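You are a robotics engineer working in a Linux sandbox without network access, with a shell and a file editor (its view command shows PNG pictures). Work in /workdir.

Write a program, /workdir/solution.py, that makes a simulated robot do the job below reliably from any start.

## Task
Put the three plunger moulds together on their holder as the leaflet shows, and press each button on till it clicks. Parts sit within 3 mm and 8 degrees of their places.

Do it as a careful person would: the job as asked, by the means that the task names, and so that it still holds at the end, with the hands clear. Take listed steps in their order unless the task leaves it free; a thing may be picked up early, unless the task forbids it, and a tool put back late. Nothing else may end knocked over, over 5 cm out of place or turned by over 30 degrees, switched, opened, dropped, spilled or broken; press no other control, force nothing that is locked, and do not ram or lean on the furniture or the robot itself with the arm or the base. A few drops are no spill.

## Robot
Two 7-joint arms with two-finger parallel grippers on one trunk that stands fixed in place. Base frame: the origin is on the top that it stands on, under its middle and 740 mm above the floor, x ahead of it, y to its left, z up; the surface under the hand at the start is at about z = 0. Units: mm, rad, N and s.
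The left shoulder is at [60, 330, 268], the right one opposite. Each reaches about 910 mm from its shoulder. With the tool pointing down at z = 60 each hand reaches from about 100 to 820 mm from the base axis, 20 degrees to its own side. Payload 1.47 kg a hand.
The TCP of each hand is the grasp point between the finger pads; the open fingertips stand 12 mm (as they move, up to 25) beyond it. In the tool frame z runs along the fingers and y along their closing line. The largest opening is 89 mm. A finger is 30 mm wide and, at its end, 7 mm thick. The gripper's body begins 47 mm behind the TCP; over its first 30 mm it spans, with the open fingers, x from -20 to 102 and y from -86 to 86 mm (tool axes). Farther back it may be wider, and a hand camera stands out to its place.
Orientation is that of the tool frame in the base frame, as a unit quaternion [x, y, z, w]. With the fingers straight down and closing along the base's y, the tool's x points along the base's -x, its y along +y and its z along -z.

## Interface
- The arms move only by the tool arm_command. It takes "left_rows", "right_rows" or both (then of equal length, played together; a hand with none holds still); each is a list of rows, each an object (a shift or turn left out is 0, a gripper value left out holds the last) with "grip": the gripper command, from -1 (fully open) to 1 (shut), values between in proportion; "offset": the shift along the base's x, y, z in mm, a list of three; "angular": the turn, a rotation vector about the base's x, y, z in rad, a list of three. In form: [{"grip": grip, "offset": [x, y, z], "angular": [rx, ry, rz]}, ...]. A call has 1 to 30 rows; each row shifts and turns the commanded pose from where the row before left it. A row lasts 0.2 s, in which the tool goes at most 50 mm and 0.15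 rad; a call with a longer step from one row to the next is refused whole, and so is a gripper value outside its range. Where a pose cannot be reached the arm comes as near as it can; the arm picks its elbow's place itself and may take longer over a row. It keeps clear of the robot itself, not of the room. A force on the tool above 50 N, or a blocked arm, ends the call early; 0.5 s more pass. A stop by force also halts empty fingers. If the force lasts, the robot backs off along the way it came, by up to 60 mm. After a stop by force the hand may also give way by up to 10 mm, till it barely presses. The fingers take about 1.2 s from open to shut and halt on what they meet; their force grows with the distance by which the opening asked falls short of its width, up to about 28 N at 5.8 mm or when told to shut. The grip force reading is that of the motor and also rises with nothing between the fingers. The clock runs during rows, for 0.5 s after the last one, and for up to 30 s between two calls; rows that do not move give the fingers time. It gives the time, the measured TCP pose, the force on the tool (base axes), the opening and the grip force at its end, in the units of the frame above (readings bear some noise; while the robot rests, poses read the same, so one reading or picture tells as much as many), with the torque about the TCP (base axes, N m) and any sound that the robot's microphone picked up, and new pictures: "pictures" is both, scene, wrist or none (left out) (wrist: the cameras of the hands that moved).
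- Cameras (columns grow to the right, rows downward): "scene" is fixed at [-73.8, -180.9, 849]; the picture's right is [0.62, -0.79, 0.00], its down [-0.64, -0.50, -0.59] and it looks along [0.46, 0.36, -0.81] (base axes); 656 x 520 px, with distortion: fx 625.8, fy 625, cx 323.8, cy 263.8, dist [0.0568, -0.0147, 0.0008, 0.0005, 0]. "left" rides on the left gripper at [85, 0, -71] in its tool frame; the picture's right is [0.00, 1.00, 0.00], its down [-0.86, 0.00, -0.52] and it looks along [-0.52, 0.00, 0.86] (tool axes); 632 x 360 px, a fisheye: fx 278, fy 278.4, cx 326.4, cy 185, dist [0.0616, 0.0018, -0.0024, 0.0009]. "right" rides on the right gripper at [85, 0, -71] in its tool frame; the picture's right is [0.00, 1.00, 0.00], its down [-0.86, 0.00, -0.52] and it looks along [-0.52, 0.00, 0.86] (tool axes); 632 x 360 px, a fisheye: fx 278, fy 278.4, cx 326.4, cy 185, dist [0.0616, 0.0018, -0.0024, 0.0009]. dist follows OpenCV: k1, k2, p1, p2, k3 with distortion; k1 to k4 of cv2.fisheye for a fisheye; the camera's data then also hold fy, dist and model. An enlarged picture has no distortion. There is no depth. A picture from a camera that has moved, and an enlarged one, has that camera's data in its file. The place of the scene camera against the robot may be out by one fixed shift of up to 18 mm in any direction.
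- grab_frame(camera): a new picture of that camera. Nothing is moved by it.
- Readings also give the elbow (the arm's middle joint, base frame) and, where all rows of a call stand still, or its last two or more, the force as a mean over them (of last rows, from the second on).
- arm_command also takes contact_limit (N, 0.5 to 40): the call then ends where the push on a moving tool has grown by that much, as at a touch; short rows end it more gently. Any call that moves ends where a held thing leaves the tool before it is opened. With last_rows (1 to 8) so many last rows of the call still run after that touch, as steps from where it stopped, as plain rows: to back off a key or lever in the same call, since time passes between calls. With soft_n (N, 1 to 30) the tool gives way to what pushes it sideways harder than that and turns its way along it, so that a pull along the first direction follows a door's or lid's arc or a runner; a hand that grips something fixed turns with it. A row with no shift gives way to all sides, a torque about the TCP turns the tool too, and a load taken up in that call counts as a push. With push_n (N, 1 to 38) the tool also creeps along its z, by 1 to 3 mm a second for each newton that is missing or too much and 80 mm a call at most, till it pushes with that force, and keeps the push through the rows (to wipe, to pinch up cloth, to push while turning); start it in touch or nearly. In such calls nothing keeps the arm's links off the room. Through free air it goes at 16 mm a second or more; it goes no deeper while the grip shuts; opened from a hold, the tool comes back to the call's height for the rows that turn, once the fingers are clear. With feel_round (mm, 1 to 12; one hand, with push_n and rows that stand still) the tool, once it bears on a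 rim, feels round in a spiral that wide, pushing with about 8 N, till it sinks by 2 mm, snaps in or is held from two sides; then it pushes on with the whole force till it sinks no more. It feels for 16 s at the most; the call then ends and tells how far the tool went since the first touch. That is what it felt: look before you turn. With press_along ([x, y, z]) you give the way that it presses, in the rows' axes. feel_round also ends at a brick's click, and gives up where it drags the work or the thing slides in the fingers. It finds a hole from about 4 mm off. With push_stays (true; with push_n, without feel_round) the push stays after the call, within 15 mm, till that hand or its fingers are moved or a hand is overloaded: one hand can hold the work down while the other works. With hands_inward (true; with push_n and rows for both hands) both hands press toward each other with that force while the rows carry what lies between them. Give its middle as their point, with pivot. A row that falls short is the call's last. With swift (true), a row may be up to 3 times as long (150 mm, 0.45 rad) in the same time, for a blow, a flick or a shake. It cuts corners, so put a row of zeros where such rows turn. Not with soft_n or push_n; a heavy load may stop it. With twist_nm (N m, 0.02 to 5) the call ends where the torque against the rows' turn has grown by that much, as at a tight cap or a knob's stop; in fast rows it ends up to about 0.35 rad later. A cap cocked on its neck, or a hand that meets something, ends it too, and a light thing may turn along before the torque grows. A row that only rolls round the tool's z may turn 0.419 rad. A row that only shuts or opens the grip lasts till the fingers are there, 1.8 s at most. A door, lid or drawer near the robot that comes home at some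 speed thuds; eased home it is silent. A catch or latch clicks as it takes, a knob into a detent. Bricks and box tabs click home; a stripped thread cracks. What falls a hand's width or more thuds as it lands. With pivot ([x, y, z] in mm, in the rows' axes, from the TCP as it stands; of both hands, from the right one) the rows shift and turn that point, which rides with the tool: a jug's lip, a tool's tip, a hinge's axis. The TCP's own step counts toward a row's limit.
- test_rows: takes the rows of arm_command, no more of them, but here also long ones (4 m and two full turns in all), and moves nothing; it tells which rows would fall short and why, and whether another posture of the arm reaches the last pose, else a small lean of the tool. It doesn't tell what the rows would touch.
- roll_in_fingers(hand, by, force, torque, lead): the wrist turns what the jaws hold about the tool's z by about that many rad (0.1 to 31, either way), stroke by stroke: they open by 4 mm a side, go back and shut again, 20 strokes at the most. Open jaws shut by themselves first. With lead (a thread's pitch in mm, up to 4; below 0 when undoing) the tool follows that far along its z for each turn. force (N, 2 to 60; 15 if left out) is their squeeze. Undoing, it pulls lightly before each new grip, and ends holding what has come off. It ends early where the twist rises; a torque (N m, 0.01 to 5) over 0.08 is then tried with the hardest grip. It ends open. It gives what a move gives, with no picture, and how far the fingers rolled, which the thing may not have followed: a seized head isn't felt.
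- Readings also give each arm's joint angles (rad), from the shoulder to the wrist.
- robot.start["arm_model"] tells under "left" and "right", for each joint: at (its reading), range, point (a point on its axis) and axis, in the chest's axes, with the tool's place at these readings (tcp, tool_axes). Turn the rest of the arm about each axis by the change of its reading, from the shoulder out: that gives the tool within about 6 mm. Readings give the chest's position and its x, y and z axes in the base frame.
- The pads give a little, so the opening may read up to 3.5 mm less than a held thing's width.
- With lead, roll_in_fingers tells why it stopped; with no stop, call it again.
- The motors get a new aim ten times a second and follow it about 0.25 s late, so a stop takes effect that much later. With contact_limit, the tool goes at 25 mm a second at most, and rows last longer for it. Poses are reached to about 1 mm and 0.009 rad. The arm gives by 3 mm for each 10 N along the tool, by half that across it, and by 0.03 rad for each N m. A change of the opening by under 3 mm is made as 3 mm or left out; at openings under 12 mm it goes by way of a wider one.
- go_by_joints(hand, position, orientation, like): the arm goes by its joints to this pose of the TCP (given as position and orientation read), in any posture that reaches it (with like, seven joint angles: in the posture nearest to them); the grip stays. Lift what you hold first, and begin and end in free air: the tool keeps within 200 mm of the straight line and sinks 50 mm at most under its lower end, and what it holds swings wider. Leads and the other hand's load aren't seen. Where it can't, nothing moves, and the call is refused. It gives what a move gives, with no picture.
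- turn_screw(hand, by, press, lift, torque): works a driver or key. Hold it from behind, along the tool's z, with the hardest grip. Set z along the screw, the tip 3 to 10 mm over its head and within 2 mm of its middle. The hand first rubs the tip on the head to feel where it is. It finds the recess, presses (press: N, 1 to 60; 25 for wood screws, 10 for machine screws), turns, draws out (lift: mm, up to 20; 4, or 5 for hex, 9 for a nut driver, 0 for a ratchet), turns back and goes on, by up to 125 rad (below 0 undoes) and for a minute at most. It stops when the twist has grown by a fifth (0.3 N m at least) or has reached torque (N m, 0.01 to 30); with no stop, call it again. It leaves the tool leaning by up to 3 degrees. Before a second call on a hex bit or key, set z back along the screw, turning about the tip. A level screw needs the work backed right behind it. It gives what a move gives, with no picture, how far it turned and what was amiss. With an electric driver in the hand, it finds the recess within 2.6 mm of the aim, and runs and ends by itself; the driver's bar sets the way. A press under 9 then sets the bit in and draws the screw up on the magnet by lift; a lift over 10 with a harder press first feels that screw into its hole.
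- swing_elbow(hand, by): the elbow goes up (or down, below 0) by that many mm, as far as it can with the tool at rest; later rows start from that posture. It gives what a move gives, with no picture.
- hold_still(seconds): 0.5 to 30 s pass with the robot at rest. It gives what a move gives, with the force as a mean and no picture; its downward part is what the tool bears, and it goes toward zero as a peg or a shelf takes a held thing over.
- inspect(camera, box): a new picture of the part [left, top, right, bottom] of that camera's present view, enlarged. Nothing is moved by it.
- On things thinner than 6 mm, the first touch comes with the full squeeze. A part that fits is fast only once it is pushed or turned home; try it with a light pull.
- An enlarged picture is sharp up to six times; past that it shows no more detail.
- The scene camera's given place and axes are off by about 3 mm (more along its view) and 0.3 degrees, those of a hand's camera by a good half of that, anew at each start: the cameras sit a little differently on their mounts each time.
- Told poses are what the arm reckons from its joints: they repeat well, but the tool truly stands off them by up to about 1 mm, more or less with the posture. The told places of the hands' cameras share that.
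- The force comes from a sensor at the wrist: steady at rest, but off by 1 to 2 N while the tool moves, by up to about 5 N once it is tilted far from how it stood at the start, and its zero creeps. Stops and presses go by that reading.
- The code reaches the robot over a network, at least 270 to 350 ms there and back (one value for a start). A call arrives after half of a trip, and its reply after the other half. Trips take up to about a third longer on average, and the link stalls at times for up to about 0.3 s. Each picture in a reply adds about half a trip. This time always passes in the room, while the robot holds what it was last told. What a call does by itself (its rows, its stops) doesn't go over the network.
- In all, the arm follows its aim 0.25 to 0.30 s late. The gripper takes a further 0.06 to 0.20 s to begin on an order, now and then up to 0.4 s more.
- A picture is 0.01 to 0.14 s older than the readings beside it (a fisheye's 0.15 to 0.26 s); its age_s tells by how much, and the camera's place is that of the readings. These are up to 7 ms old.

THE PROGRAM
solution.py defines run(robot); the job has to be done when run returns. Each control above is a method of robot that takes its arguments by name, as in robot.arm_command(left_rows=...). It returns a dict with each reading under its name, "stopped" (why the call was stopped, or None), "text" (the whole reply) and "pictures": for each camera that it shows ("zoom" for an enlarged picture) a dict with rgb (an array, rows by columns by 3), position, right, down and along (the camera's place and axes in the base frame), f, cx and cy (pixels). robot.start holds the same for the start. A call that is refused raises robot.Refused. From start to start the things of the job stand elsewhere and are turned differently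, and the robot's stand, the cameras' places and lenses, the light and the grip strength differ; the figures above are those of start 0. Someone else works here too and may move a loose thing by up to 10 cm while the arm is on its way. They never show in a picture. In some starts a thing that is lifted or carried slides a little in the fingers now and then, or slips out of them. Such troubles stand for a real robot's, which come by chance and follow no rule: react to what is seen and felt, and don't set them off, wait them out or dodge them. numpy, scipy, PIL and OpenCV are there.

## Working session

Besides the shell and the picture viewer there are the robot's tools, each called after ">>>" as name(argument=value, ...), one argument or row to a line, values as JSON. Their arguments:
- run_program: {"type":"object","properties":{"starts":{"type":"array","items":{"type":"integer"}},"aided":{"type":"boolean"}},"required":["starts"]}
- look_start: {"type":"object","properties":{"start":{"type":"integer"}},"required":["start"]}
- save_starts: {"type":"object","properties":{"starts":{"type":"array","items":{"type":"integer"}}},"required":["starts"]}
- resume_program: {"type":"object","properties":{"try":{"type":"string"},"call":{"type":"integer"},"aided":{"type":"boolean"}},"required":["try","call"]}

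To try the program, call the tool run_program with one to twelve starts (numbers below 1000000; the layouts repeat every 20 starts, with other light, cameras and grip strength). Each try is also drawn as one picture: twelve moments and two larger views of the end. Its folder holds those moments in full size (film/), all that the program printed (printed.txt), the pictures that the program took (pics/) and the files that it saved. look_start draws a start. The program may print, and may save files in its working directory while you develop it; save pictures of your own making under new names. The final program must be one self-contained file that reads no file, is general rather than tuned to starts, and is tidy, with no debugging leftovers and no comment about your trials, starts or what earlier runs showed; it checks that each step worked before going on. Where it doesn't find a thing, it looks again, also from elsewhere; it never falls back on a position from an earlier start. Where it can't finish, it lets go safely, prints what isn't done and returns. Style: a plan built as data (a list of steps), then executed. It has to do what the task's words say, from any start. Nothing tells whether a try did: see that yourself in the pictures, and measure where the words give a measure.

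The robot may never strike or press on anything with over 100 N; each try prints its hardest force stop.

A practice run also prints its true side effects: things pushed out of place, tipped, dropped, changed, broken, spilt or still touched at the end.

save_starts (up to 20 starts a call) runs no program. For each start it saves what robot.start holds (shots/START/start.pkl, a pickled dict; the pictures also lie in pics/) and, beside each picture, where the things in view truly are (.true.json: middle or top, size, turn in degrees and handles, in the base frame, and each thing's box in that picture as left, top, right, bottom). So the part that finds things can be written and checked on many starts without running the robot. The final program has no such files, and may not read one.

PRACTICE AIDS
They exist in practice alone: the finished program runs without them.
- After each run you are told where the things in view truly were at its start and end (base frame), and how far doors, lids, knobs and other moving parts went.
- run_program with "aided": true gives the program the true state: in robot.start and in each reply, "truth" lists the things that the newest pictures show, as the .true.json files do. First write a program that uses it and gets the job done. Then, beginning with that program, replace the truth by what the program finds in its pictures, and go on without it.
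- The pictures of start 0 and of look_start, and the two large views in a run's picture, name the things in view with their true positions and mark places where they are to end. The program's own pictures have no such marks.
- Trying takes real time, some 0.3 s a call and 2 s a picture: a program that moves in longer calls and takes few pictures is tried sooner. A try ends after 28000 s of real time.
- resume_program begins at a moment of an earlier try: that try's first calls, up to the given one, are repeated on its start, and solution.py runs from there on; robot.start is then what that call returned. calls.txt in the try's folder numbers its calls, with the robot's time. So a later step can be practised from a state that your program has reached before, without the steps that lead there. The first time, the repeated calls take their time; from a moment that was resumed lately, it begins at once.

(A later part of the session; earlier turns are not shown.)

View /workdir/pics/a.png

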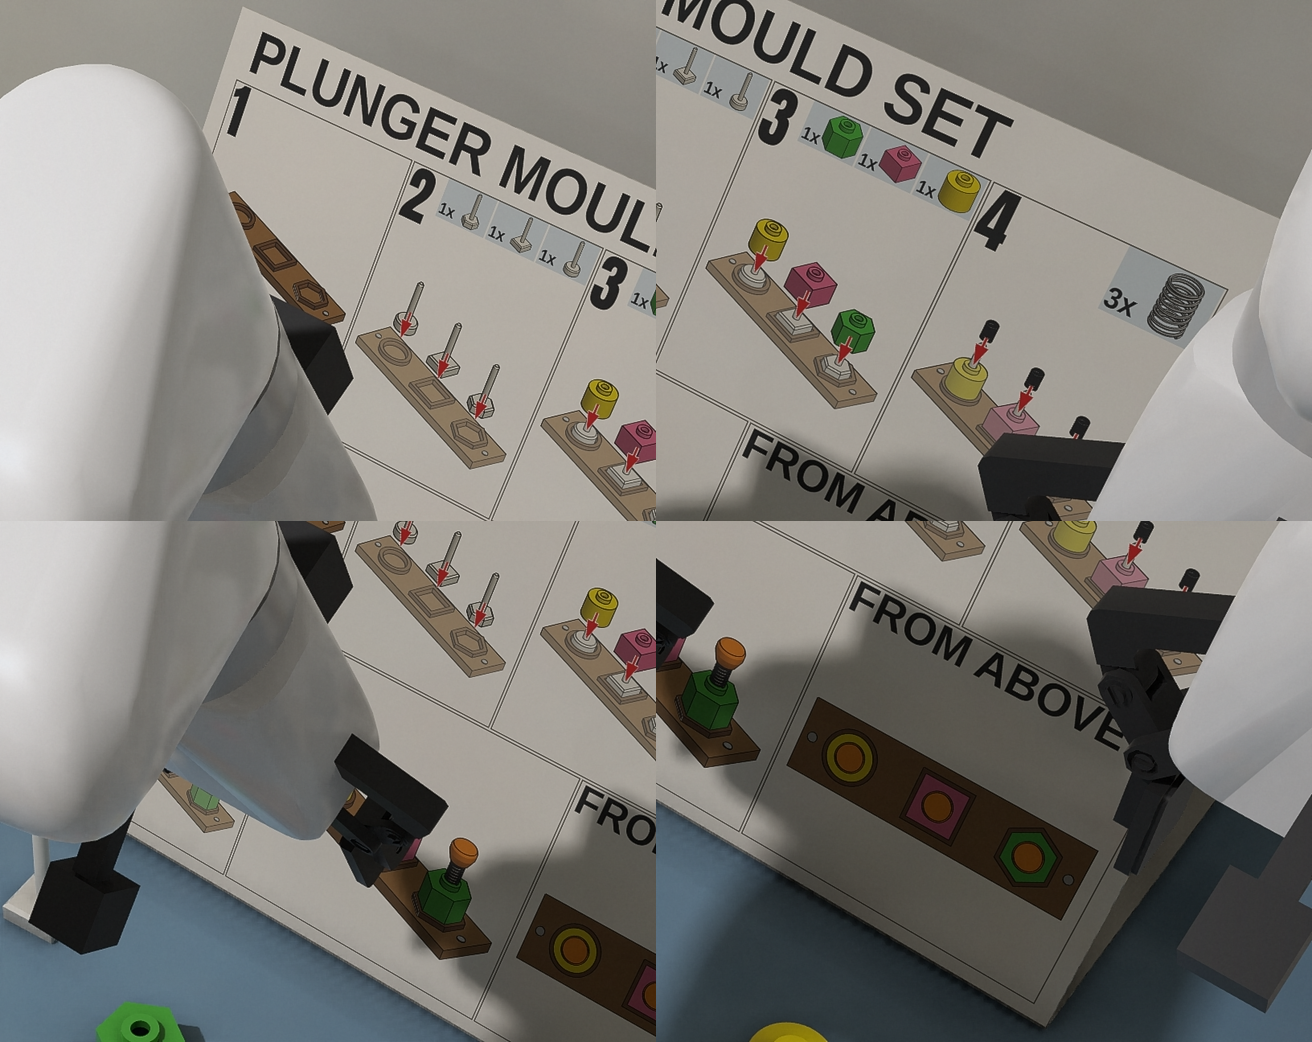

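View /workdir/pics/b.png

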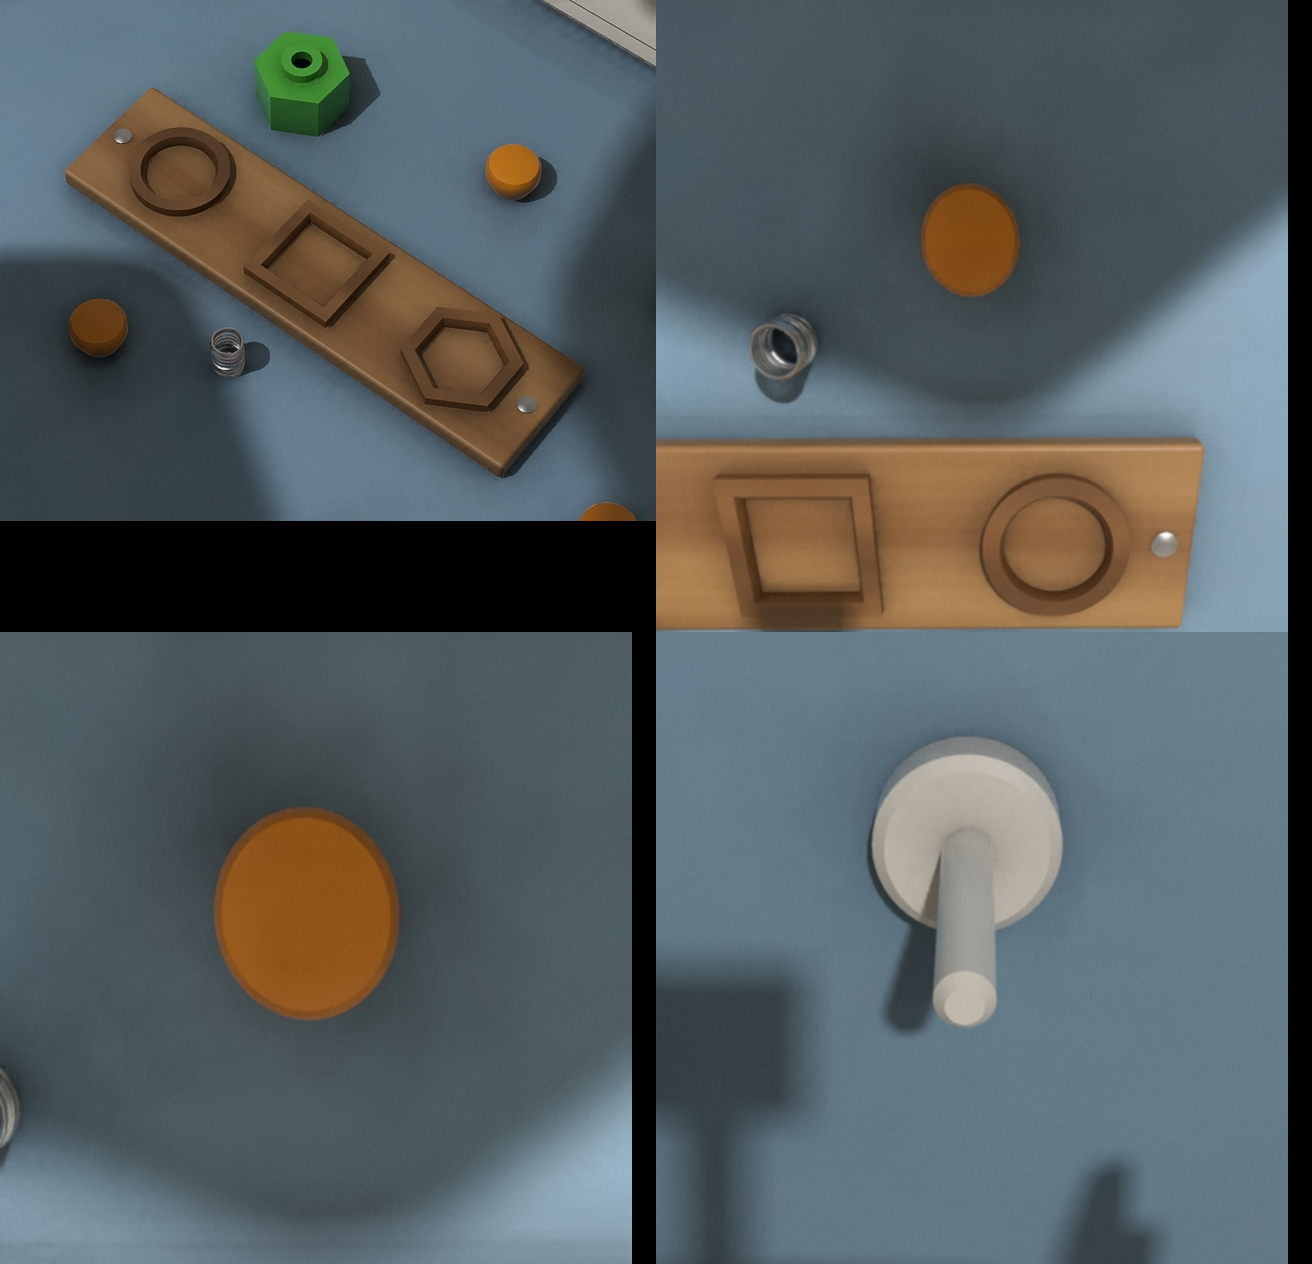

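```bash
cd /workdir; mkdir -p dev; cat > dev/base.py <<'E'
import numpy as np, cv2, pickle
from scipy.spatial.transform import Rotation as Rot
from PIL import Image
def down(yaw, pitch=0.0):
    return Rot.from_euler('z',yaw,degrees=True)*Rot.from_euler('y',pitch,degrees=True)*Rot.from_quat([0,1,0,0])
def project(cam,P):
    P=np.atleast_2d(np.asarray(P,float))-cam['position']
    x,y,z=P@cam['right'],P@cam['down'],P@cam['along']
    m=cam.get('model')
    if m=='fisheye':
        r=np.hypot(x,y)+1e-9;t=np.arctan2(r,z);k=cam['dist']
        s=t*(1+k[0]*t**2+k[1]*t**4+k[2]*t**6+k[3]*t**8)/r
        u,v=x*s,y*s
    else:
        u,v=x/z,y/z
        if m=='radial':
            k=cam['dist'];r2=u*u+v*v;s=1+k[0]*r2+k[1]*r2**2+k[4]*r2**3
            u,v=u*s+2*k[2]*u*v+k[3]*(r2+2*u*u),v*s+k[2]*(r2+2*v*v)+2*k[3]*u*v
    return np.c_[cam['f']*u+cam['cx'],cam.get('fy',cam['f'])*v+cam['cy']]
class X:
    def __init__(s,robot):
        s.robot=robot;s.r=robot.start;s.log=[]
        s.intr={c:robot.start['pictures'][c] for c in ('left','right','scene')} if 'left' in robot.start.get('pictures',{}) else None
    def pose(s,h): return np.array(s.r[h+'_position']),Rot.from_quat(s.r[h+'_orientation'])
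    def rows(s,h,p,R,step=40,frm=None):
        p0,R0=frm or s.pose(h)
        d=np.array(p)-p0;w=(R*R0.inv()).as_rotvec()
        n=int(max(np.linalg.norm(d)/step,np.linalg.norm(w)/0.14))+1
        return [{'offset':[float(v) for v in d/n],'angular':[float(v) for v in w/n]} for i in range(n)]
    def move(s,h,p,R,grip=None,step=40,quiet=False,**kw):
        rows=s.rows(h,p,R,step)
        if grip is not None: rows[0]['grip']=grip
        return s.cmd(h,rows,want=(p,R),quiet=quiet,**kw)
    def cmd(s,h,rows,want=None,quiet=False,**kw):
        r=s.robot.arm_command(**{h+'_rows':rows},**kw); s.r=r
        if not quiet:
            e=''
            if want: e=('err',(np.array(r[h+'_position'])-want[0]).round(2).tolist(),np.degrees((Rot.from_quat(r[h+'_orientation'])*want[1].inv()).as_rotvec()).round(2).tolist())
            print(h,r[h+'_position'],e,r['stopped'],'t',r['time_s'],'F',r[h+'_contact_force'],'w',r[h+'_grip_width'],r[h+'_gripper_force'],'q',np.round(r[h+'_joint angles'],2).tolist(),r.get('sound',''))
        return r
    def cam(s,h):
        if h=='scene': return s.intr['scene']
        p,R=s.pose(h);M=R.as_matrix()
        c=dict(s.intr[h]);c.update(position=p+M@[85,0,-71],right=M@[0,1,0],down=M@[-.856,0,-.517],along=M@[-.517,0,.856]);return c
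    def look(s,h,P,rad,name):
        c=s.cam(h);uv=project(c,P)[0];k=c['f']*rad/np.linalg.norm(np.array(P)-c['position'])
        H,W=c['rgb'].shape[:2]
        box=[int(max(0,uv[0]-k)),int(max(0,uv[1]-k)),int(min(W,uv[0]+k)),int(min(H,uv[1]+k))]
        try: r=s.robot.inspect(camera=h,box=box)
        except s.robot.Refused as e: print('refused',name,box,e);return
        p=r['pictures']['zoom'];Image.fromarray(p['rgb']).save(name+'.png')
        pickle.dump({'cam':p,'r':{k:v for k,v in s.r.items() if k!='pictures'},'P':P,'box':box,'hand':h},open(name+'.pkl','wb'))
        return p
    def aim(s,h,P,yaw,elev,dist,**kw):
        "camera looks at P from elevation elev"
        R=down(yaw,elev-58.85);M=R.as_matrix()
        p=np.array(P)-dist*(M@[-.517,0,.856])-M@[85,0,-71]
        return s.move(h,p,R,**kw)
E
cat > dev/e1.py <<'E'
def run(robot):
    x=X(robot)
    x.move('right',[400,-250,300],down(0))
    h='left'
    for tgt,yaw in (([340,200,150],0),([340,140,130],45),([340,140,120],90)):
        for i in range(4): x.move(h,tgt,down(yaw))
    for d in ([0,0,0],[0,0,0],[.2,0,0],[.2,0,0],[.2,0,0],[.2,0,0],[.2,0,0],[0,.5,0],[0,.5,0],[0,.5,0],[0,-.5,0],[0,0,-.3],[0,0,-.3],[0,0,-.3],[0,0,-.3]):
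        print(d,end=' ');x.cmd(h,[{'offset':d}])
    x.cmd(h,[{}]*5)
    seats={'R':[340,200,12],'S':[340,140,12],'H':[340,80,12]}
    for yaw in (90,45,0):
      x.move(h,[340,140,110],down(yaw))
      for n,P in seats.items(): x.look(h,P,32,f'seat{n}_{yaw}')
      x.look(h,[340,140,10],130,f'holder_{yaw}')
    x.move(h,[340,200,160],down(0))
    T={'rs':[340,365,32],'ss':[460,303,32],'hc':[413,204,15],'b':[435,103,8],'rc':[431,3,15],'sc':[234,36,15],'hs':[159,63,32],'sp':[287,143,10]}
    for n,P in T.items():
        z=110 if n in('rs','ss','hs') else 80
        for yaw in (30,120):
            x.move(h,[P[0],P[1],z+20],down(yaw))
            x.look(h,P,40 if n in('rs','ss','hs') else 28,f'{n}_{yaw}')
        x.move(h,[P[0],P[1],z+20],down(60))
        x.move(h,[P[0],P[1],150],down(60))
E
cat dev/base.py dev/e1.py > solution.py
```

```text
(no output)
```

>>> run_program(
  starts=[0],
)

```text
start 0: the program ran to its end; ended at 97 s after 93 calls; force stops 0; side effects: none; picture: runs/003_start0/film.png
truly, at the start (base frame, mm): round stamp middle [340.0, 365.0, 32.0], turned -35.0 degrees; round mould cup middle [431.0, 3.0, 15.0], turned 162.0 degrees; mould spring middle [70.0, 226.0, 10.0], turned -170.0 degrees; square stamp middle [460.0, 303.0, 32.0], turned -176.0 degrees; square mould cup middle [234.0, 36.0, 15.0], turned -37.0 degrees; mould spring middle [287.0, 143.0, 10.0], turned -127.0 degrees; hexagon stamp middle [159.0, 63.0, 32.0], turned 14.0 degrees; hexagon mould cup middle [413.0, 204.0, 15.0], turned 88.0 degrees; mould spring middle [69.0, 86.0, 10.0], turned 9.0 degrees; mould button middle [435.0, 103.0, 8.0], turned -148.0 degrees; mould button middle [263.0, 193.0, 8.0], turned -82.0 degrees; mould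 button middle [316.0, -27.0, 8.0], turned -133.0 degrees; leaflet middle [622.0, 140.0, 133.0], turned -90.0 degrees; press barrel middle [433.0, -240.0, 44.0], turned -90.0 degrees; press die middle [343.0, -190.0, 4.0], turned -90.0 degrees; press die middle [343.0, -265.0, 4.0], turned -90.0 degrees
truly, at the end (base frame, mm): round stamp middle [340.0, 365.0, 32.0], turned -35.0 degrees; round mould cup middle [431.0, 3.0, 15.0], turned 162.0 degrees; mould spring middle [70.0, 226.0, 10.0], turned -170.0 degrees; square stamp middle [460.0, 303.0, 32.0], turned -176.0 degrees; square mould cup middle [234.0, 36.0, 15.0], turned -37.0 degrees; mould spring middle [287.0, 143.0, 10.0], turned -127.0 degrees; hexagon stamp middle [159.0, 63.0, 32.0], turned 14.0 degrees; hexagon mould cup middle [413.0, 204.0, 15.0], turned 88.0 degrees; mould spring middle [69.0, 86.0, 10.0], turned 9.0 degrees; mould button middle [435.0, 103.0, 8.0], turned -148.0 degrees; mould button middle [263.0, 193.0, 8.0], turned -82.0 degrees; mould button middle [316.0, -27.0, 8.0], turned -133.0 degrees; leaflet middle [622.0, 140.0, 133.0], turned -90.0 degrees; press barrel middle [433.0, -240.0, 44.0], turned -90.0 degrees; press die middle [343.0, -265.0, 4.0], turned -90.0 degrees; press die middle [343.0, -190.0, 4.0], turned -90.0 degrees
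6, 2.41, 1.58, 2.17, 3.06] 
left [413.7, 203.4, 104.7] ('err', [-17.3, 200.4, -45.3], [-0.25, 0.66, -28.2]) None t 81.9 F [-0.3, -0.3, 0.0] w 88.8 0.1 q [-1.47, -2.01, 1.16, 2.41, 1.58, 2.17, 3.06] 
left [409.5, 200.7, 105.7] ('err', [175.5, 164.7, 5.7], [-0.79, 0.74, 1.8]) None t 83.0 F [-0.4, 0.2, -0.1] w 88.8 0.1 q [-1.46, -2.01, 1.16, 2.42, 1.58, 2.18, 3.06] 
refused sc_30 [207, 0, 276, -164] -164 is not a number from 0 to 360
left [409.6, 200.7, 105.7] ('err', [175.6, 164.7, 5.7], [-1.13, 0.07, -88.2]) None t 84.3 F [-0.4, 0.2, 0.0] w 88.8 0.0 q [-1.46, -2.01, 1.16, 2.42, 1.58, 2.18, 3.06] 
refused sc_120 [207, 0, 275, -165] -165 is not a number from 0 to 360
left [408.8, 200.0, 105.5] ('err', [174.8, 164.0, 5.5], [-0.86, 0.57, -28.2]) None t 85.7 F [-0.3, -0.1, -0.1] w 88.8 0.1 q [-1.45, -2.01, 1.16, 2.42, 1.58, 2.18, 3.06] 
left [406.7, 199.6, 106.6] ('err', [172.7, 163.6, -43.4], [-0.96, 0.51, -28.2]) None t 86.7 F [-0.1, -0.1, -0.2] w 88.8 0.0 q [-1.45, -2.01, 1.16, 2.42, 1.58, 2.18, 3.06] 
left [399.5, 197.1, 107.7] ('err', [240.5, 134.1, -22.3], [-0.79, 0.74, 1.32]) None t 87.7 F [-0.5, -0.3, -0.1] w 88.8 0.1 q [-1.42, -2.01, 1.15, 2.44, 1.57, 2.19, 3.06] 
refused hs_30 [300, 0, 392, -220] -220 is not a number from 0 to 360
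left [398.6, 198.0, 108.1] ('err', [239.6, 135.0, -21.9], [-1.7, 0.1, -88.56]) None t 89.1 F [-0.1, 0.1, -0.1] w 88.8 0.0 q [-1.43, -2.01, 1.15, 2.44, 1.56, 2.2, 3.05] 
refused hs_120 [299, 0, 391, -216] -216 is not a number from 0 to 360
left [398.5, 197.8, 108.1] ('err', [239.5, 134.8, -21.9], [-1.3, 0.86, -28.56]) None t 90.5 F [-0.2, 0.1, 0.0] w 88.8 0.0 q [-1.43, -2.01, 1.15, 2.44, 1.56, 2.2, 3.05] 
left [398.6, 197.8, 108.1] ('err', [239.6, 134.8, -41.9], [-1.3, 0.86, -28.56]) None t 91.5 F [0.0, 0.0, 0.0] w 88.8 0.0 q [-1.43, -2.01, 1.15, 2.44, 1.56, 2.2, 3.05] 
left [398.5, 197.8, 108.1] ('err', [111.5, 54.8, 8.1], [-1.02, 1.15, 1.43]) None t 92.5 F [-0.1, 0.1, 0.0] w 88.8 0.0 q [-1.43, -2.01, 1.15, 2.44, 1.56, 2.2, 3.05] 
left [397.9, 198.5, 109.1] ('err', [110.9, 55.5, 9.1], [-1.7, 0.1, -88.06]) None t 94.4 F [-0.1, 0.0, -0.2] w 88.8 0.1 q [-1.43, -2.01, 1.14, 2.44, 1.56, 2.2, 3.06] 
left [396.6, 198.7, 109.0] ('err', [109.6, 55.7, 9.0], [-1.3, 0.86, -28.06]) None t 96.2 F [-0.3, -0.2, -0.3] w 88.8 0.0 q [-1.43, -2.01, 1.15, 2.44, 1.56, 2.2, 3.06] 
left [396.7, 198.7, 109.0] ('err', [109.7, 55.7, -41.0], [-1.3, 0.86, -28.06]) None t 97.3 F [-0.1, -0.1, -0.2] w 88.8 0.2 q [-1.43, -2.01, 1.15, 2.44, 1.56, 2.2, 3.06]
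```

```bash
cd /workdir; cut -c1-220 runs/003_start0/printed.txt | head -60
```

```text
right [399.2, -250.5, 299.3] ('err', [-0.8, -0.5, -0.7], [0.23, -0.23, 0.0]) None t 2.4 F [0.4, 0.4, 0.1] w 88.8 0.1 q [0.06, -0.45, 0.14, 2.26, 0.06, 1.32, -2.97] 
left [339.5, 200.5, 149.8] ('err', [-0.5, 0.5, -0.2], [0.23, 0.0, 0.11]) None t 4.9 F [-0.2, 0.1, 0.1] w 88.8 0.1 q [-0.64, -0.84, 1.01, 2.66, 0.76, 1.16, 2.96] 
left [340.1, 199.5, 150.1] ('err', [0.1, -0.5, 0.1], [0.0, 0.0, 0.0]) None t 5.9 F [-0.2, 0.3, 0.2] w 88.8 0.0 q [-0.64, -0.84, 1.01, 2.66, 0.76, 1.15, 2.96] 
left [340.1, 199.5, 150.1] ('err', [0.1, -0.5, 0.1], [0.0, 0.0, 0.0]) None t 6.9 F [-0.1, 0.2, 0.2] w 88.8 0.0 q [-0.64, -0.84, 1.01, 2.66, 0.76, 1.15, 2.96] 
left [340.4, 201.0, 149.8] ('err', [0.4, 1.0, -0.2], [0.0, 0.0, 0.0]) None t 7.9 F [-0.2, 0.3, 0.0] w 88.8 0.1 q [-0.64, -0.84, 1.01, 2.66, 0.76, 1.15, 2.95] 
left [340.0, 177.6, 142.3] ('err', [0.0, 37.6, 12.3], [-0.28, -0.24, -28.09]) None t 9.4 F [0.0, 0.2, 0.1] w 88.8 0.1 q [-0.88, -1.26, 1.18, 2.59, 1.09, 1.5, 3.06] 
left [340.0, 177.7, 142.6] ('err', [0.0, 37.7, 12.6], [-0.28, -0.24, -28.09]) None t 10.4 F [-0.4, 0.2, 0.1] w 88.8 0.0 q [-0.88, -1.26, 1.18, 2.59, 1.09, 1.5, 3.06] 
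left [340.0, 177.7, 142.6] ('err', [0.0, 37.7, 12.6], [-0.32, -0.13, -28.09]) None t 11.4 F [-0.3, 0.1, 0.1] w 88.8 0.1 q [-0.88, -1.26, 1.18, 2.59, 1.09, 1.5, 3.06] 
left [340.0, 177.7, 142.6] ('err', [0.0, 37.7, 12.6], [-0.32, -0.13, -28.09]) None t 12.5 F [-0.4, 0.2, 0.1] w 88.8 0.0 q [-0.88, -1.26, 1.18, 2.59, 1.09, 1.5, 3.06] 
left [340.0, 177.7, 142.6] ('err', [0.0, 37.7, 22.6], [-0.26, -0.26, -73.09]) None t 13.6 F [-0.4, 0.2, 0.1] w 88.8 0.2 q [-0.88, -1.26, 1.18, 2.59, 1.09, 1.5, 3.06] 
left [340.0, 177.7, 142.6] ('err', [0.0, 37.7, 22.6], [-0.26, -0.26, -73.09]) None t 14.6 F [-0.3, 0.1, 0.1] w 88.8 0.0 q [-0.88, -1.26, 1.18, 2.59, 1.09, 1.5, 3.06] 
left [340.0, 177.7, 142.6] ('err', [0.0, 37.7, 22.6], [-0.26, -0.26, -73.09]) None t 15.7 F [-0.4, 0.1, 0.1] w 88.8 0.0 q [-0.88, -1.26, 1.18, 2.59, 1.09, 1.5, 3.06] 
left [340.0, 177.7, 142.6] ('err', [0.0, 37.7, 22.6], [-0.26, -0.26, -73.09]) None t 16.7 F [-0.4, 0.1, 0.1] w 88.8 0.0 q [-0.88, -1.26, 1.18, 2.59, 1.09, 1.5, 3.06] 
[0, 0, 0] left [340.0, 177.7, 142.6]  None t 17.7 F [-0.3, 0.1, 0.2] w 88.8 0.1 q [-0.88, -1.26, 1.18, 2.59, 1.09, 1.5, 3.06] 
[0, 0, 0] left [340.0, 177.7, 142.6]  None t 18.8 F [-0.4, 0.1, 0.1] w 88.8 0.1 q [-0.88, -1.26, 1.18, 2.59, 1.09, 1.5, 3.06] 
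[0.2, 0, 0] left [340.0, 177.7, 142.6]  None t 19.8 F [-0.3, 0.0, 0.1] w 88.8 0.1 q [-0.88, -1.26, 1.18, 2.59, 1.09, 1.5, 3.06] 
[0.2, 0, 0] left [340.0, 177.7, 142.6]  None t 20.9 F [-0.3, 0.0, 0.2] w 88.8 0.1 q [-0.88, -1.26, 1.18, 2.59, 1.09, 1.5, 3.06] 
[0.2, 0, 0] left [340.0, 177.7, 142.6]  None t 21.9 F [-0.3, 0.1, 0.2] w 88.8 0.1 q [-0.88, -1.26, 1.18, 2.59, 1.09, 1.5, 3.06] 
[0.2, 0, 0] left [340.0, 177.7, 142.6]  None t 23.0 F [-0.3, 0.1, 0.2] w 88.8 0.1 q [-0.88, -1.26, 1.18, 2.59, 1.09, 1.5, 3.06] 
[0.2, 0, 0] left [340.0, 177.7, 142.6]  None t 24.0 F [-0.3, 0.1, 0.1] w 88.8 0.0 q [-0.88, -1.26, 1.18, 2.59, 1.09, 1.5, 3.06] 
[0, 0.5, 0] left [340.0, 177.7, 142.6]  None t 25.0 F [-0.3, 0.1, 0.1] w 88.8 0.0 q [-0.88, -1.26, 1.18, 2.59, 1.09, 1.5, 3.06] 
[0, 0.5, 0] left [340.0, 177.7, 142.6]  None t 26.1 F [-0.4, 0.2, 0.2] w 88.8 0.0 q [-0.88, -1.26, 1.18, 2.59, 1.09, 1.5, 3.06] 
[0, 0.5, 0] left [340.1, 179.2, 142.3]  None t 27.1 F [-0.5, 0.2, 0.1] w 88.8 0.1 q [-0.88, -1.26, 1.18, 2.59, 1.08, 1.5, 3.06] 
[0, -0.5, 0] left [340.8, 178.3, 142.5]  None t 28.2 F [-0.3, -0.1, -0.3] w 88.8 0.1 q [-0.88, -1.26, 1.18, 2.59, 1.08, 1.5, 3.06] 
[0, 0, -0.3] left [340.7, 178.4, 142.4]  None t 29.2 F [-0.4, -0.2, -0.1] w 88.8 0.1 q [-0.88, -1.26, 1.18, 2.59, 1.08, 1.5, 3.06] 
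[0, 0, -0.3] left [340.7, 178.4, 142.4]  None t 30.2 F [-0.3, 0.0, -0.1] w 88.8 0.1 q [-0.88, -1.26, 1.18, 2.59, 1.08, 1.5, 3.06] 
[0, 0, -0.3] left [340.7, 178.4, 141.4]  None t 31.3 F [-0.1, 0.1, -0.1] w 88.8 0.1 q [-0.88, -1.26, 1.18, 2.59, 1.09, 1.5, 3.06] 
[0, 0, -0.3] left [340.7, 178.4, 141.5]  None t 32.4 F [-0.2, 0.0, 0.0] w 88.8 0.1 q [-0.88, -1.26, 1.18, 2.59, 1.09, 1.5, 3.06] 
left [340.7, 178.4, 141.5]  None t 34.3 F [-0.1, 0.0, -0.2] w 88.8 0.0 q [-0.88, -1.26, 1.18, 2.59, 1.09, 1.5, 3.06] 
left [340.7, 178.4, 141.5] ('err', [0.7, 38.4, 31.5], [-0.26, -0.26, -73.09]) None t 35.3 F [-0.2, 0.1, -0.2] w 88.8 0.2 q [-0.88, -1.26, 1.18, 2.59, 1.09, 1.5, 3.06] 
left [340.7, 178.4, 141.5] ('err', [0.7, 38.4, 31.5], [-0.32, -0.13, -28.09]) None t 39.6 F [-0.2, 0.0, -0.1] w 88.8 0.1 q [-0.88, -1.26, 1.18, 2.59, 1.09, 1.5, 3.06] 
left [338.9, 139.9, 109.7] ('err', [-1.1, -0.1, -0.3], [0.23, -0.23, -0.46]) None t 44.5 F [-0.9, 0.0, 0.0] w 88.8 0.0 q [-0.83, -1.22, 1.32, 2.57, 1.17, 1.41, 2.87] 
left [340.8, 200.5, 160.0] ('err', [0.8, 0.5, 0.0], [-0.34, 0.23, 0.11]) None t 49.1 F [-0.5, -0.3, -0.1] w 88.8 0.0 q [-0.88, -1.2, 1.1, 2.6, 0.99, 1.48, 2.74] 
left [339.6, 365.1, 130.0] ('err', [-0.4, 0.1, 0.0], [-0.11, -0.03, 0.27]) None t 50.9 F [-0.4, 0.0, 0.3] w 88.8 0.1 q [-1.26, -1.08, 1.09, 2.74, 0.95, 1.3, 2.78] 
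left [339.2, 366.7, 130.5] ('err', [-0.8, 1.7, 0.5], [-0.09, 0.33, -54.08]) None t 53.8 F [-0.3, 0.7, 0.2] w 88.8 0.0 q [-1.75, -2.02, 1.07, 2.66, 1.34, 2.2, 3.06] 
left [340.5, 364.4, 130.3] ('err', [0.5, -0.6, 0.3], [0.1, 0.06, 0.0]) None t 55.8 F [-0.6, -0.2, 0.2] w 88.8 0.1 q [-1.7, -1.96, 1.09, 2.67, 1.32, 2.13, 2.98] 
left [339.3, 365.8, 150.8] ('err', [-0.7, 0.8, 0.8], [-0.06, 0.1, 0.0]) None t 56.9 F [-0.3, -0.1, -0.1] w 88.8 0.0 q [-1.7, -1.85, 1.04, 2.64, 1.23, 2.07, 2.97] 
left [461.1, 301.6, 129.6] ('err', [1.1, -1.4, -0.4], [0.11, 0.03, -0.09]) None t 58.7 F [-0.3, -0.2, 0.0] w 88.8 0.1 q [-1.72, -1.72, 1.21, 2.3, 1.44, 1.94, 2.78] 
left [460.0, 303.2, 129.5] ('err', [0.0, 0.2, -0.5], [-0.08, -0.38, -72.61]) None t 61.0 F [-0.6, -0.2, 0.0] w 88.8 0.0 q [-1.87, -2.02, 1.05, 2.31, 1.6, 2.24, 3.06] 
left [460.2, 303.1, 129.8] ('err', [0.2, 0.1, -0.2], [-0.4, -0.23, -12.82]) None t 62.9 F [-0.5, -0.2, 0.2] w 88.8 0.0 q [-1.87, -2.02, 1.05, 2.31, 1.6, 2.25, 3.06] 
left [460.2, 303.1, 129.8] ('err', [0.2, 0.1, -20.2], [-0.4, -0.23, -12.82]) None t 63.9 F [-0.5, -0.2, 0.1] w 88.8 0.0 q [-1.87, -2.02, 1.05, 2.31, 1.6, 2.25, 3.06] 
left [412.6, 203.9, 100.0] ('err', [-0.4, -0.1, 0.0], [0.27, 0.31, -0.34]) None t 65.5 F [-0.2, 0.0, 0.1] w 88.8 0.0 q [-1.35, -1.77, 1.27, 2.42, 1.48, 1.92, 3.04] 
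left [412.8, 205.9, 100.4] ('err', [-0.2, 1.9, 0.4], [0.11, -0.06, -88.09]) None t 67.4 F [-0.4, 0.2, -0.5] w 88.8 0.1 q [-1.45, -2.02, 1.18, 2.43, 1.6, 2.16, 3.06] 
left [412.5, 206.4, 100.2] ('err', [-0.5, 2.4, 0.2], [0.04, 0.16, -28.2]) None t 69.3 F [-0.3, 0.2, 0.5] w 88.8 0.0 q [-1.45, -2.02, 1.18, 2.42, 1.59, 2.16, 3.06] 
left [412.4, 206.5, 101.7] ('err', [-0.6, 2.5, -48.3], [0.18, 0.37, -28.2]) None t 70.4 F [-0.4, 0.2, 0.1] w 88.8 0.1 q [-1.45, -2.01, 1.17, 2.42, 1.59, 2.16, 3.06] 
left [413.0, 205.6, 101.8] ('err', [-22.0, 102.6, 1.8], [0.27, 0.31, 1.8]) None t 71.4 F [-0.5, 0.2, -0.1] w 88.8 0.0 q [-1.45, -2.01, 1.17, 2.42, 1.59, 2.16, 3.06] 
left [413.1, 206.0, 102.9] ('err', [-21.9, 103.0, 2.9], [-0.42, 0.54, -88.06]) None t 73.3 F [-0.3, 0.1, -0.1] w 88.8 0.1 q [-1.46, -2.0, 1.17, 2.41, 1.58, 2.16, 3.06] 
left [413.0, 205.9, 102.7] ('err', [-22.0, 102.9, 2.7], [-0.25, 0.66, -28.2]) None t 75.1 F [-0.4, 0.0, -0.2] w 88.8 0.0 q [-1.47, -2.02, 1.16, 2.41, 1.59, 2.18, 3.06] 
left [413.1, 205.8, 103.7] ('err', [-21.9, 102.8, -46.3], [-0.25, 0.66, -27.73]) None t 76.2 F [-0.2, 0.3, -0.2] w 88.8 0.1 q [-1.47, -2.02, 1.16, 2.41, 1.59, 2.18, 3.06] 
left [413.6, 203.2, 103.8] ('err', [-17.4, 200.2, 3.8], [-0.07, 0.69, 1.8]) None t 77.2 F [-0.4, -0.2, 0.0] w 88.8 0.0 q [-1.47, -2.02, 1.16, 2.41, 1.59, 2.17, 3.06] 
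left [413.6, 203.3, 103.8] ('err', [-17.4, 200.3, 3.8], [-0.6, 0.49, -88.2]) None t 79.0 F [-0.3, -0.2, -0.2] w 88.8 0.0 q [-1.47, -2.02, 1.16, 2.41, 1.59, 2.17, 3.06] 
left [413.7, 203.4, 104.8] ('err', [-17.3, 200.4, 4.8], [-0.25, 0.66, -28.2]) None t 80.9 F [-0.4, -0.3, 0.0] w 88.8 0.1 q [-1.47, -2.01, 1.16, 2.41, 1.58, 2.17, 3.06] 
left [413.7, 203.4, 104.7] ('err', [-17.3, 200.4, -45.3], [-0.25, 0.66, -28.2]) None t 81.9 F [-0.3, -0.3, 0.0] w 88.8 0.1 q [-1.47, -2.01, 1.16, 2.41, 1.58, 2.17, 3.06] 
left [409.5, 200.7, 105.7] ('err', [175.5, 164.7, 5.7], [-0.79, 0.74, 1.8]) None t 83.0 F [-0.4, 0.2, -0.1] w 88.8 0.1 q [-1.46, -2.01, 1.16, 2.42, 1.58, 2.18, 3.06] 
refused sc_30 [207, 0, 276, -164] -164 is not a number from 0 to 360
left [409.6, 200.7, 105.7] ('err', [175.6, 164.7, 5.7], [-1.13, 0.07, -88.2]) None t 84.3 F [-0.4, 0.2, 0.0] w 88.8 0.0 q [-1.46, -2.01, 1.16, 2.42, 1.58, 2.18, 3.06] 
refused sc_120 [207, 0, 275, -165] -165 is not a number from 0 to 360
left [408.8, 200.0, 105.5] ('err', [174.8, 164.0, 5.5], [-0.86, 0.57, -28.2]) None t 85.7 F [-0.3, -0.1, -0.1] w 88.8 0.1 q [-1.45, -2.01, 1.16, 2.42, 1.58, 2.18, 3.06] 
left [406.7, 199.6, 106.6] ('err', [172.7, 163.6, -43.4], [-0.96, 0.51, -28.2]) None t 86.7 F [-0.1, -0.1, -0.2] w 88.8 0.0 q [-1.45, -2.01, 1.16, 2.42, 1.58, 2.18, 3.06] 
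left [399.5, 197.1, 107.7] ('err', [240.5, 134.1, -22.3], [-0.79, 0.74, 1.32]) None t 87.7 F [-0.5, -0.3, -0.1] w 88.8 0.1 q [-1.42, -2.01, 1.15, 2.44, 1.57, 2.19, 3.06] 
```

View /workdir/runs/003_start0/film.png

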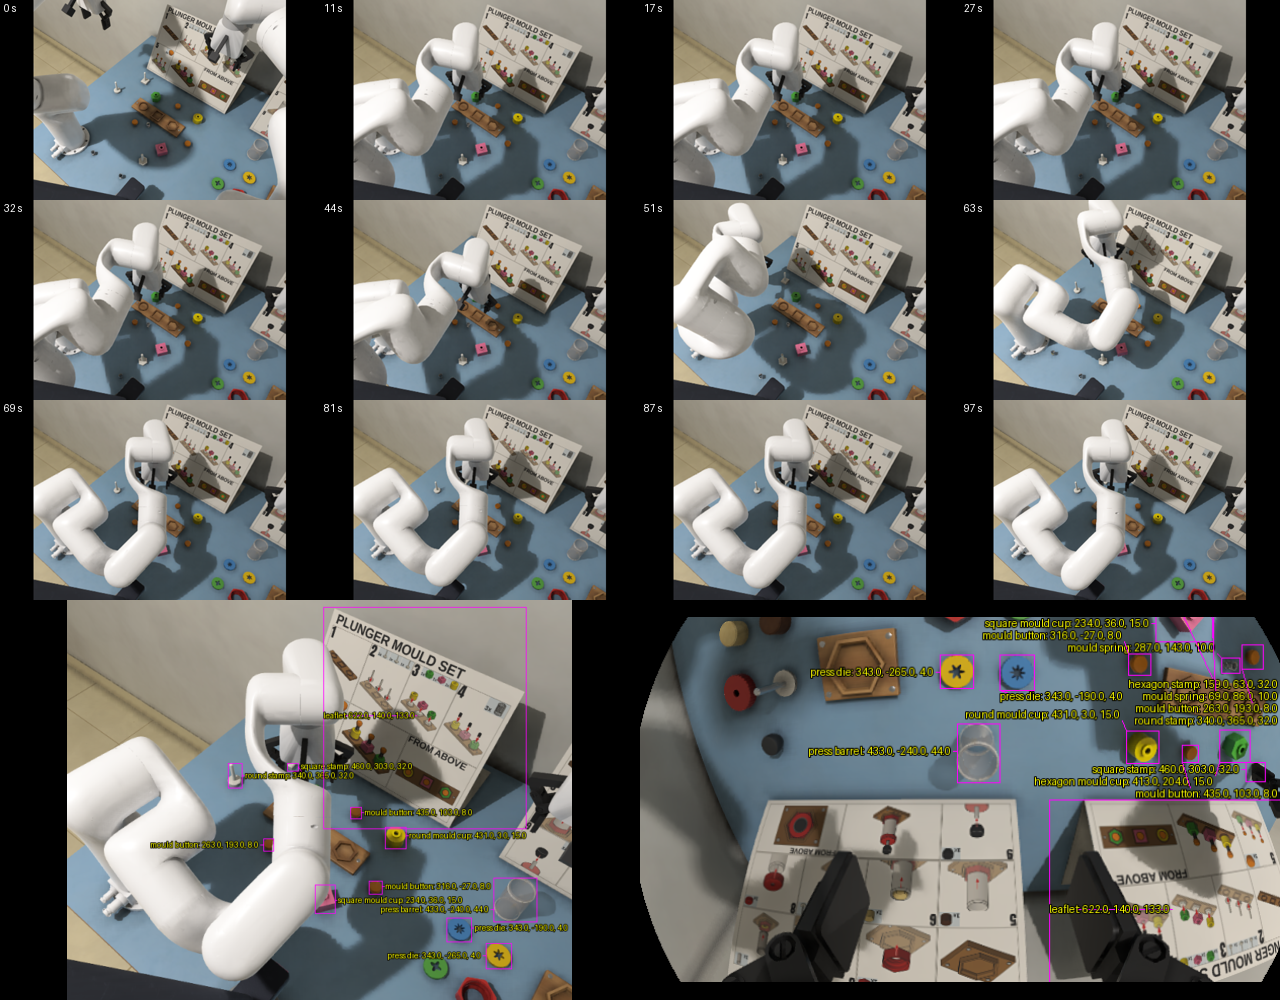

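```bash
cd /workdir; python3 - <<'E'
import re
s=open('dev/base.py').read()
s=s.replace("""        d=np.array(p)-p0;w=(R*R0.inv()).as_rotvec()
        n=""","""        d=np.array(p)-p0;w=(R*R0.inv()).as_rotvec()
        n=""")
open('dev/base.py','w').write(s)
E
cat > dev/e2.py <<'E'
def run(robot):
    x=X(robot)
    x.move('left',[250,620,330],down(0))
    h='right'
    x.move(h,[400,100,200],down(-45))
    tgt=[340,140,120]
    for i in range(4): x.move(h,tgt,down(-90))
    p0=np.array(x.r[h+'_position']); acc=np.zeros(3)
    def st(d,rows=None):
        nonlocal acc
        acc=acc+d
        x.cmd(h,rows or [{'offset':d}],quiet=True); p,R=x.pose(h)
        print('cmd',acc.round(2),'is',(p-p0).round(2),'diff',(p-p0-acc).round(2),np.degrees((R*down(-90).inv()).as_rotvec()).round(2),x.r['time_s'])
    for ax in range(3):
        for sg,n in ((1,10),(-1,10)):
            for i in range(n):
                d=[0,0,0];d[ax]=sg*.3;st(d)
    print('out and back')
    for i in range(8): st([0,0,0],[{'offset':[0,0,10]},{},{'offset':[0,0,-10]}])
    print('slow down')
    for i in range(4): st([0,0,0],[{'offset':[0,0,10]},{}]+[{'offset':[0,0,-1]}]*10)
    print('descend')
    for i in range(10): st([0,0,-2.])
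    seats={'R':[340,200,12],'S':[340,140,12],'H':[340,80,12]}
    for yaw in (-90,-180,-90,0):
      x.move(h,[340,140,110],down(yaw))
      for n,P in seats.items(): x.look(h,P,32,f'seat{n}_{yaw}')
      x.look(h,[340,140,10],130,f'holder_{yaw}')
    x.move(h,[340,200,160],down(0))
    T={'rs':[340,365,32],'ss':[460,303,32],'hc':[413,204,15],'b':[435,103,8],'rc':[431,3,15],'sc':[234,36,15],'hs':[159,63,32],'sp':[287,143,10]}
    for n,P in T.items():
        z=110 if n in('rs','ss','hs') else 90
        for yaw in (-10,-100):
            x.move(h,[P[0],P[1],z+10],down(yaw))
            x.look(h,P,40 if n in('rs','ss','hs') else 28,f'{n}_{yaw}')
        x.move(h,[P[0],P[1],150],down(-60))
E
cat dev/base.py dev/e2.py > solution.py
```

```text
(no output)
```

>>> run_program(
  starts=[0],
  aided=true,
)

```text
start 0: the program ran to its end; ended at 200 s after 149 calls; force stops 0; side effects: none; picture: runs/004_start0/film.png
truly, at the start (base frame, mm): round stamp middle [340.0, 365.0, 32.0], turned -35.0 degrees; round mould cup middle [431.0, 3.0, 15.0], turned 162.0 degrees; mould spring middle [70.0, 226.0, 10.0], turned -170.0 degrees; square stamp middle [460.0, 303.0, 32.0], turned -176.0 degrees; square mould cup middle [234.0, 36.0, 15.0], turned -37.0 degrees; mould spring middle [287.0, 143.0, 10.0], turned -127.0 degrees; hexagon stamp middle [159.0, 63.0, 32.0], turned 14.0 degrees; hexagon mould cup middle [413.0, 204.0, 15.0], turned 88.0 degrees; mould spring middle [69.0, 86.0, 10.0], turned 9.0 degrees; mould button middle [435.0, 103.0, 8.0], turned -148.0 degrees; mould button middle [263.0, 193.0, 8.0], turned -82.0 degrees; mould button middle [316.0, -27.0, 8.0], turned -133.0 degrees; leaflet middle [622.0, 140.0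, 133.0], turned -90.0 degrees; press barrel middle [433.0, -240.0, 44.0], turned -90.0 degrees; press die middle [343.0, -190.0, 4.0], turned -90.0 degrees; press die middle [343.0, -265.0, 4.0], turned -90.0 degrees
truly, at the end (base frame, mm): round stamp middle [340.0, 365.0, 32.0], turned -35.0 degrees; round mould cup middle [431.0, 3.0, 15.0], turned 162.0 degrees; mould spring middle [70.0, 226.0, 10.0], turned -170.0 degrees; square stamp middle [460.0, 303.0, 32.0], turned -176.0 degrees; square mould cup middle [234.0, 36.0, 15.0], turned -37.0 degrees; mould spring middle [287.0, 143.0, 10.0], turned -127.0 degrees; hexagon stamp middle [159.0, 63.0, 32.0], turned 14.0 degrees; hexagon mould cup middle [413.0, 204.0, 15.0], turned 88.0 degrees; mould spring middle [69.0, 86.0, 10.0], turned 9.0 degrees; mould button middle [435.0, 103.0, 8.0], turned -148.0 degrees; mould button middle [263.0, 193.0, 8.0], turned -82.0 degrees; mould button middle [316.0, -27.0, 8.0], turned -133.0 degrees; leaflet middle [622.0, 140.0, 133.0], turned -90.0 degrees; press die middle [258.0, -190.0, 4.0], turned -90.0 degrees; press die middle [343.0, -190.0, 4.0], turned -90.0 degrees; press barrel middle [433.0, -240.0, 44.0], turned -90.0 degrees
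.1 q [0.78, 0.68, 0.29, 1.34, -0.2, 1.15, -1.0] 
right [433.9, 103.5, 100.5] ('err', [-1.1, 0.5, 0.5], [-0.1, 0.12, 0.36]) None t 154.7 F [0.4, 0.8, 0.5] w 88.8 0.0 q [0.47, 0.53, 0.45, 1.76, -0.28, 0.92, -1.93] 
right [435.4, 103.1, 101.1] ('err', [0.4, 0.1, 1.1], [0.0, 0.0, -0.3]) None t 158.7 F [0.3, 0.5, 0.2] w 88.8 0.0 q [0.73, 0.48, 0.14, 1.77, -0.09, 0.89, -0.48] 
right [434.3, 102.9, 149.7] ('err', [-0.7, -0.1, -0.3], [-0.06, -0.1, 0.51]) None t 161.6 F [0.4, 0.4, -0.3] w 88.8 0.1 q [0.62, 0.43, 0.28, 1.72, -0.14, 1.01, -1.15] 
right [430.7, 3.1, 99.9] ('err', [-0.3, 0.1, -0.1], [-0.32, 0.26, -0.21]) None t 164.0 F [0.2, 0.7, -0.2] w 88.8 0.1 q [0.35, 0.29, 0.39, 2.09, -0.16, 0.79, -2.12] 
right [431.1, 2.8, 99.9] ('err', [0.1, -0.2, -0.1], [-0.15, 0.18, -0.3]) None t 168.1 F [0.1, 0.5, -0.1] w 88.8 0.0 q [0.54, 0.27, 0.2, 2.1, -0.08, 0.78, -0.61] 
right [431.1, 2.8, 150.3] ('err', [0.1, -0.2, 0.3], [0.28, -0.43, 0.67]) None t 170.9 F [0.3, 0.2, 0.1] w 88.8 0.0 q [0.45, 0.18, 0.3, 2.06, -0.07, 0.9, -1.32] 
right [234.5, 36.0, 100.3] ('err', [0.5, 0.0, 0.3], [-0.12, -0.1, -0.55]) None t 173.9 F [0.7, 0.3, 0.3] w 88.8 0.0 q [0.6, -0.0, 0.52, 2.45, -0.0, 0.7, -1.83] 
right [234.4, 36.1, 99.9] ('err', [0.4, 0.1, -0.1], [0.16, -0.01, 0.02]) None t 178.1 F [0.7, 0.5, 0.0] w 88.8 0.1 q [0.6, -0.0, 0.53, 2.46, 0.01, 0.69, -0.28] 
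right [233.6, 36.0, 149.6] ('err', [-0.4, 0.0, -0.4], [-0.2, 0.11, 0.25]) None t 181.5 F [0.7, 0.4, 0.0] w 88.8 0.0 q [0.63, -0.12, 0.49, 2.4, 0.07, 0.86, -1.03] 
right [157.9, 63.4, 119.6] ('err', [-1.1, 0.4, -0.4], [-0.22, 0.13, 0.13]) None t 183.8 F [0.4, 0.4, 0.1] w 88.8 0.0 q [0.76, -0.05, 0.56, 2.43, 0.04, 0.76, -1.68] 
right [159.4, 62.9, 119.4] ('err', [0.4, -0.1, -0.6], [0.06, -0.25, -0.14]) None t 187.8 F [0.5, 0.3, 0.0] w 88.8 0.1 q [0.7, -0.06, 0.62, 2.44, 0.04, 0.75, -0.1] 
right [159.1, 63.3, 150.4] ('err', [0.1, 0.3, 0.4], [0.2, -0.11, 0.25]) None t 190.7 F [0.5, 0.2, 0.0] w 88.8 0.1 q [0.75, -0.13, 0.57, 2.4, 0.09, 0.85, -0.84] 
right [287.9, 143.5, 100.3] ('err', [0.9, 0.5, 0.3], [-0.24, -0.09, -0.1]) None t 192.9 F [0.5, 0.2, 0.0] w 88.8 0.0 q [0.7, 0.38, 0.46, 1.98, -0.23, 0.83, -1.69] 
right [286.2, 142.7, 100.1] ('err', [-0.8, -0.3, 0.1], [-0.34, -0.13, -0.39]) None t 196.9 F [0.3, 0.3, 0.1] w 88.8 0.1 q [0.91, 0.35, 0.23, 1.99, -0.11, 0.82, -0.18] 
right [287.1, 143.9, 149.8] ('err', [0.1, 0.9, -0.2], [0.31, 0.08, 0.25]) None t 199.8 F [0.5, 0.8, 0.2] w 88.8 0.0 q [0.79, 0.28, 0.35, 1.94, -0.12, 0.94, -0.9]
```

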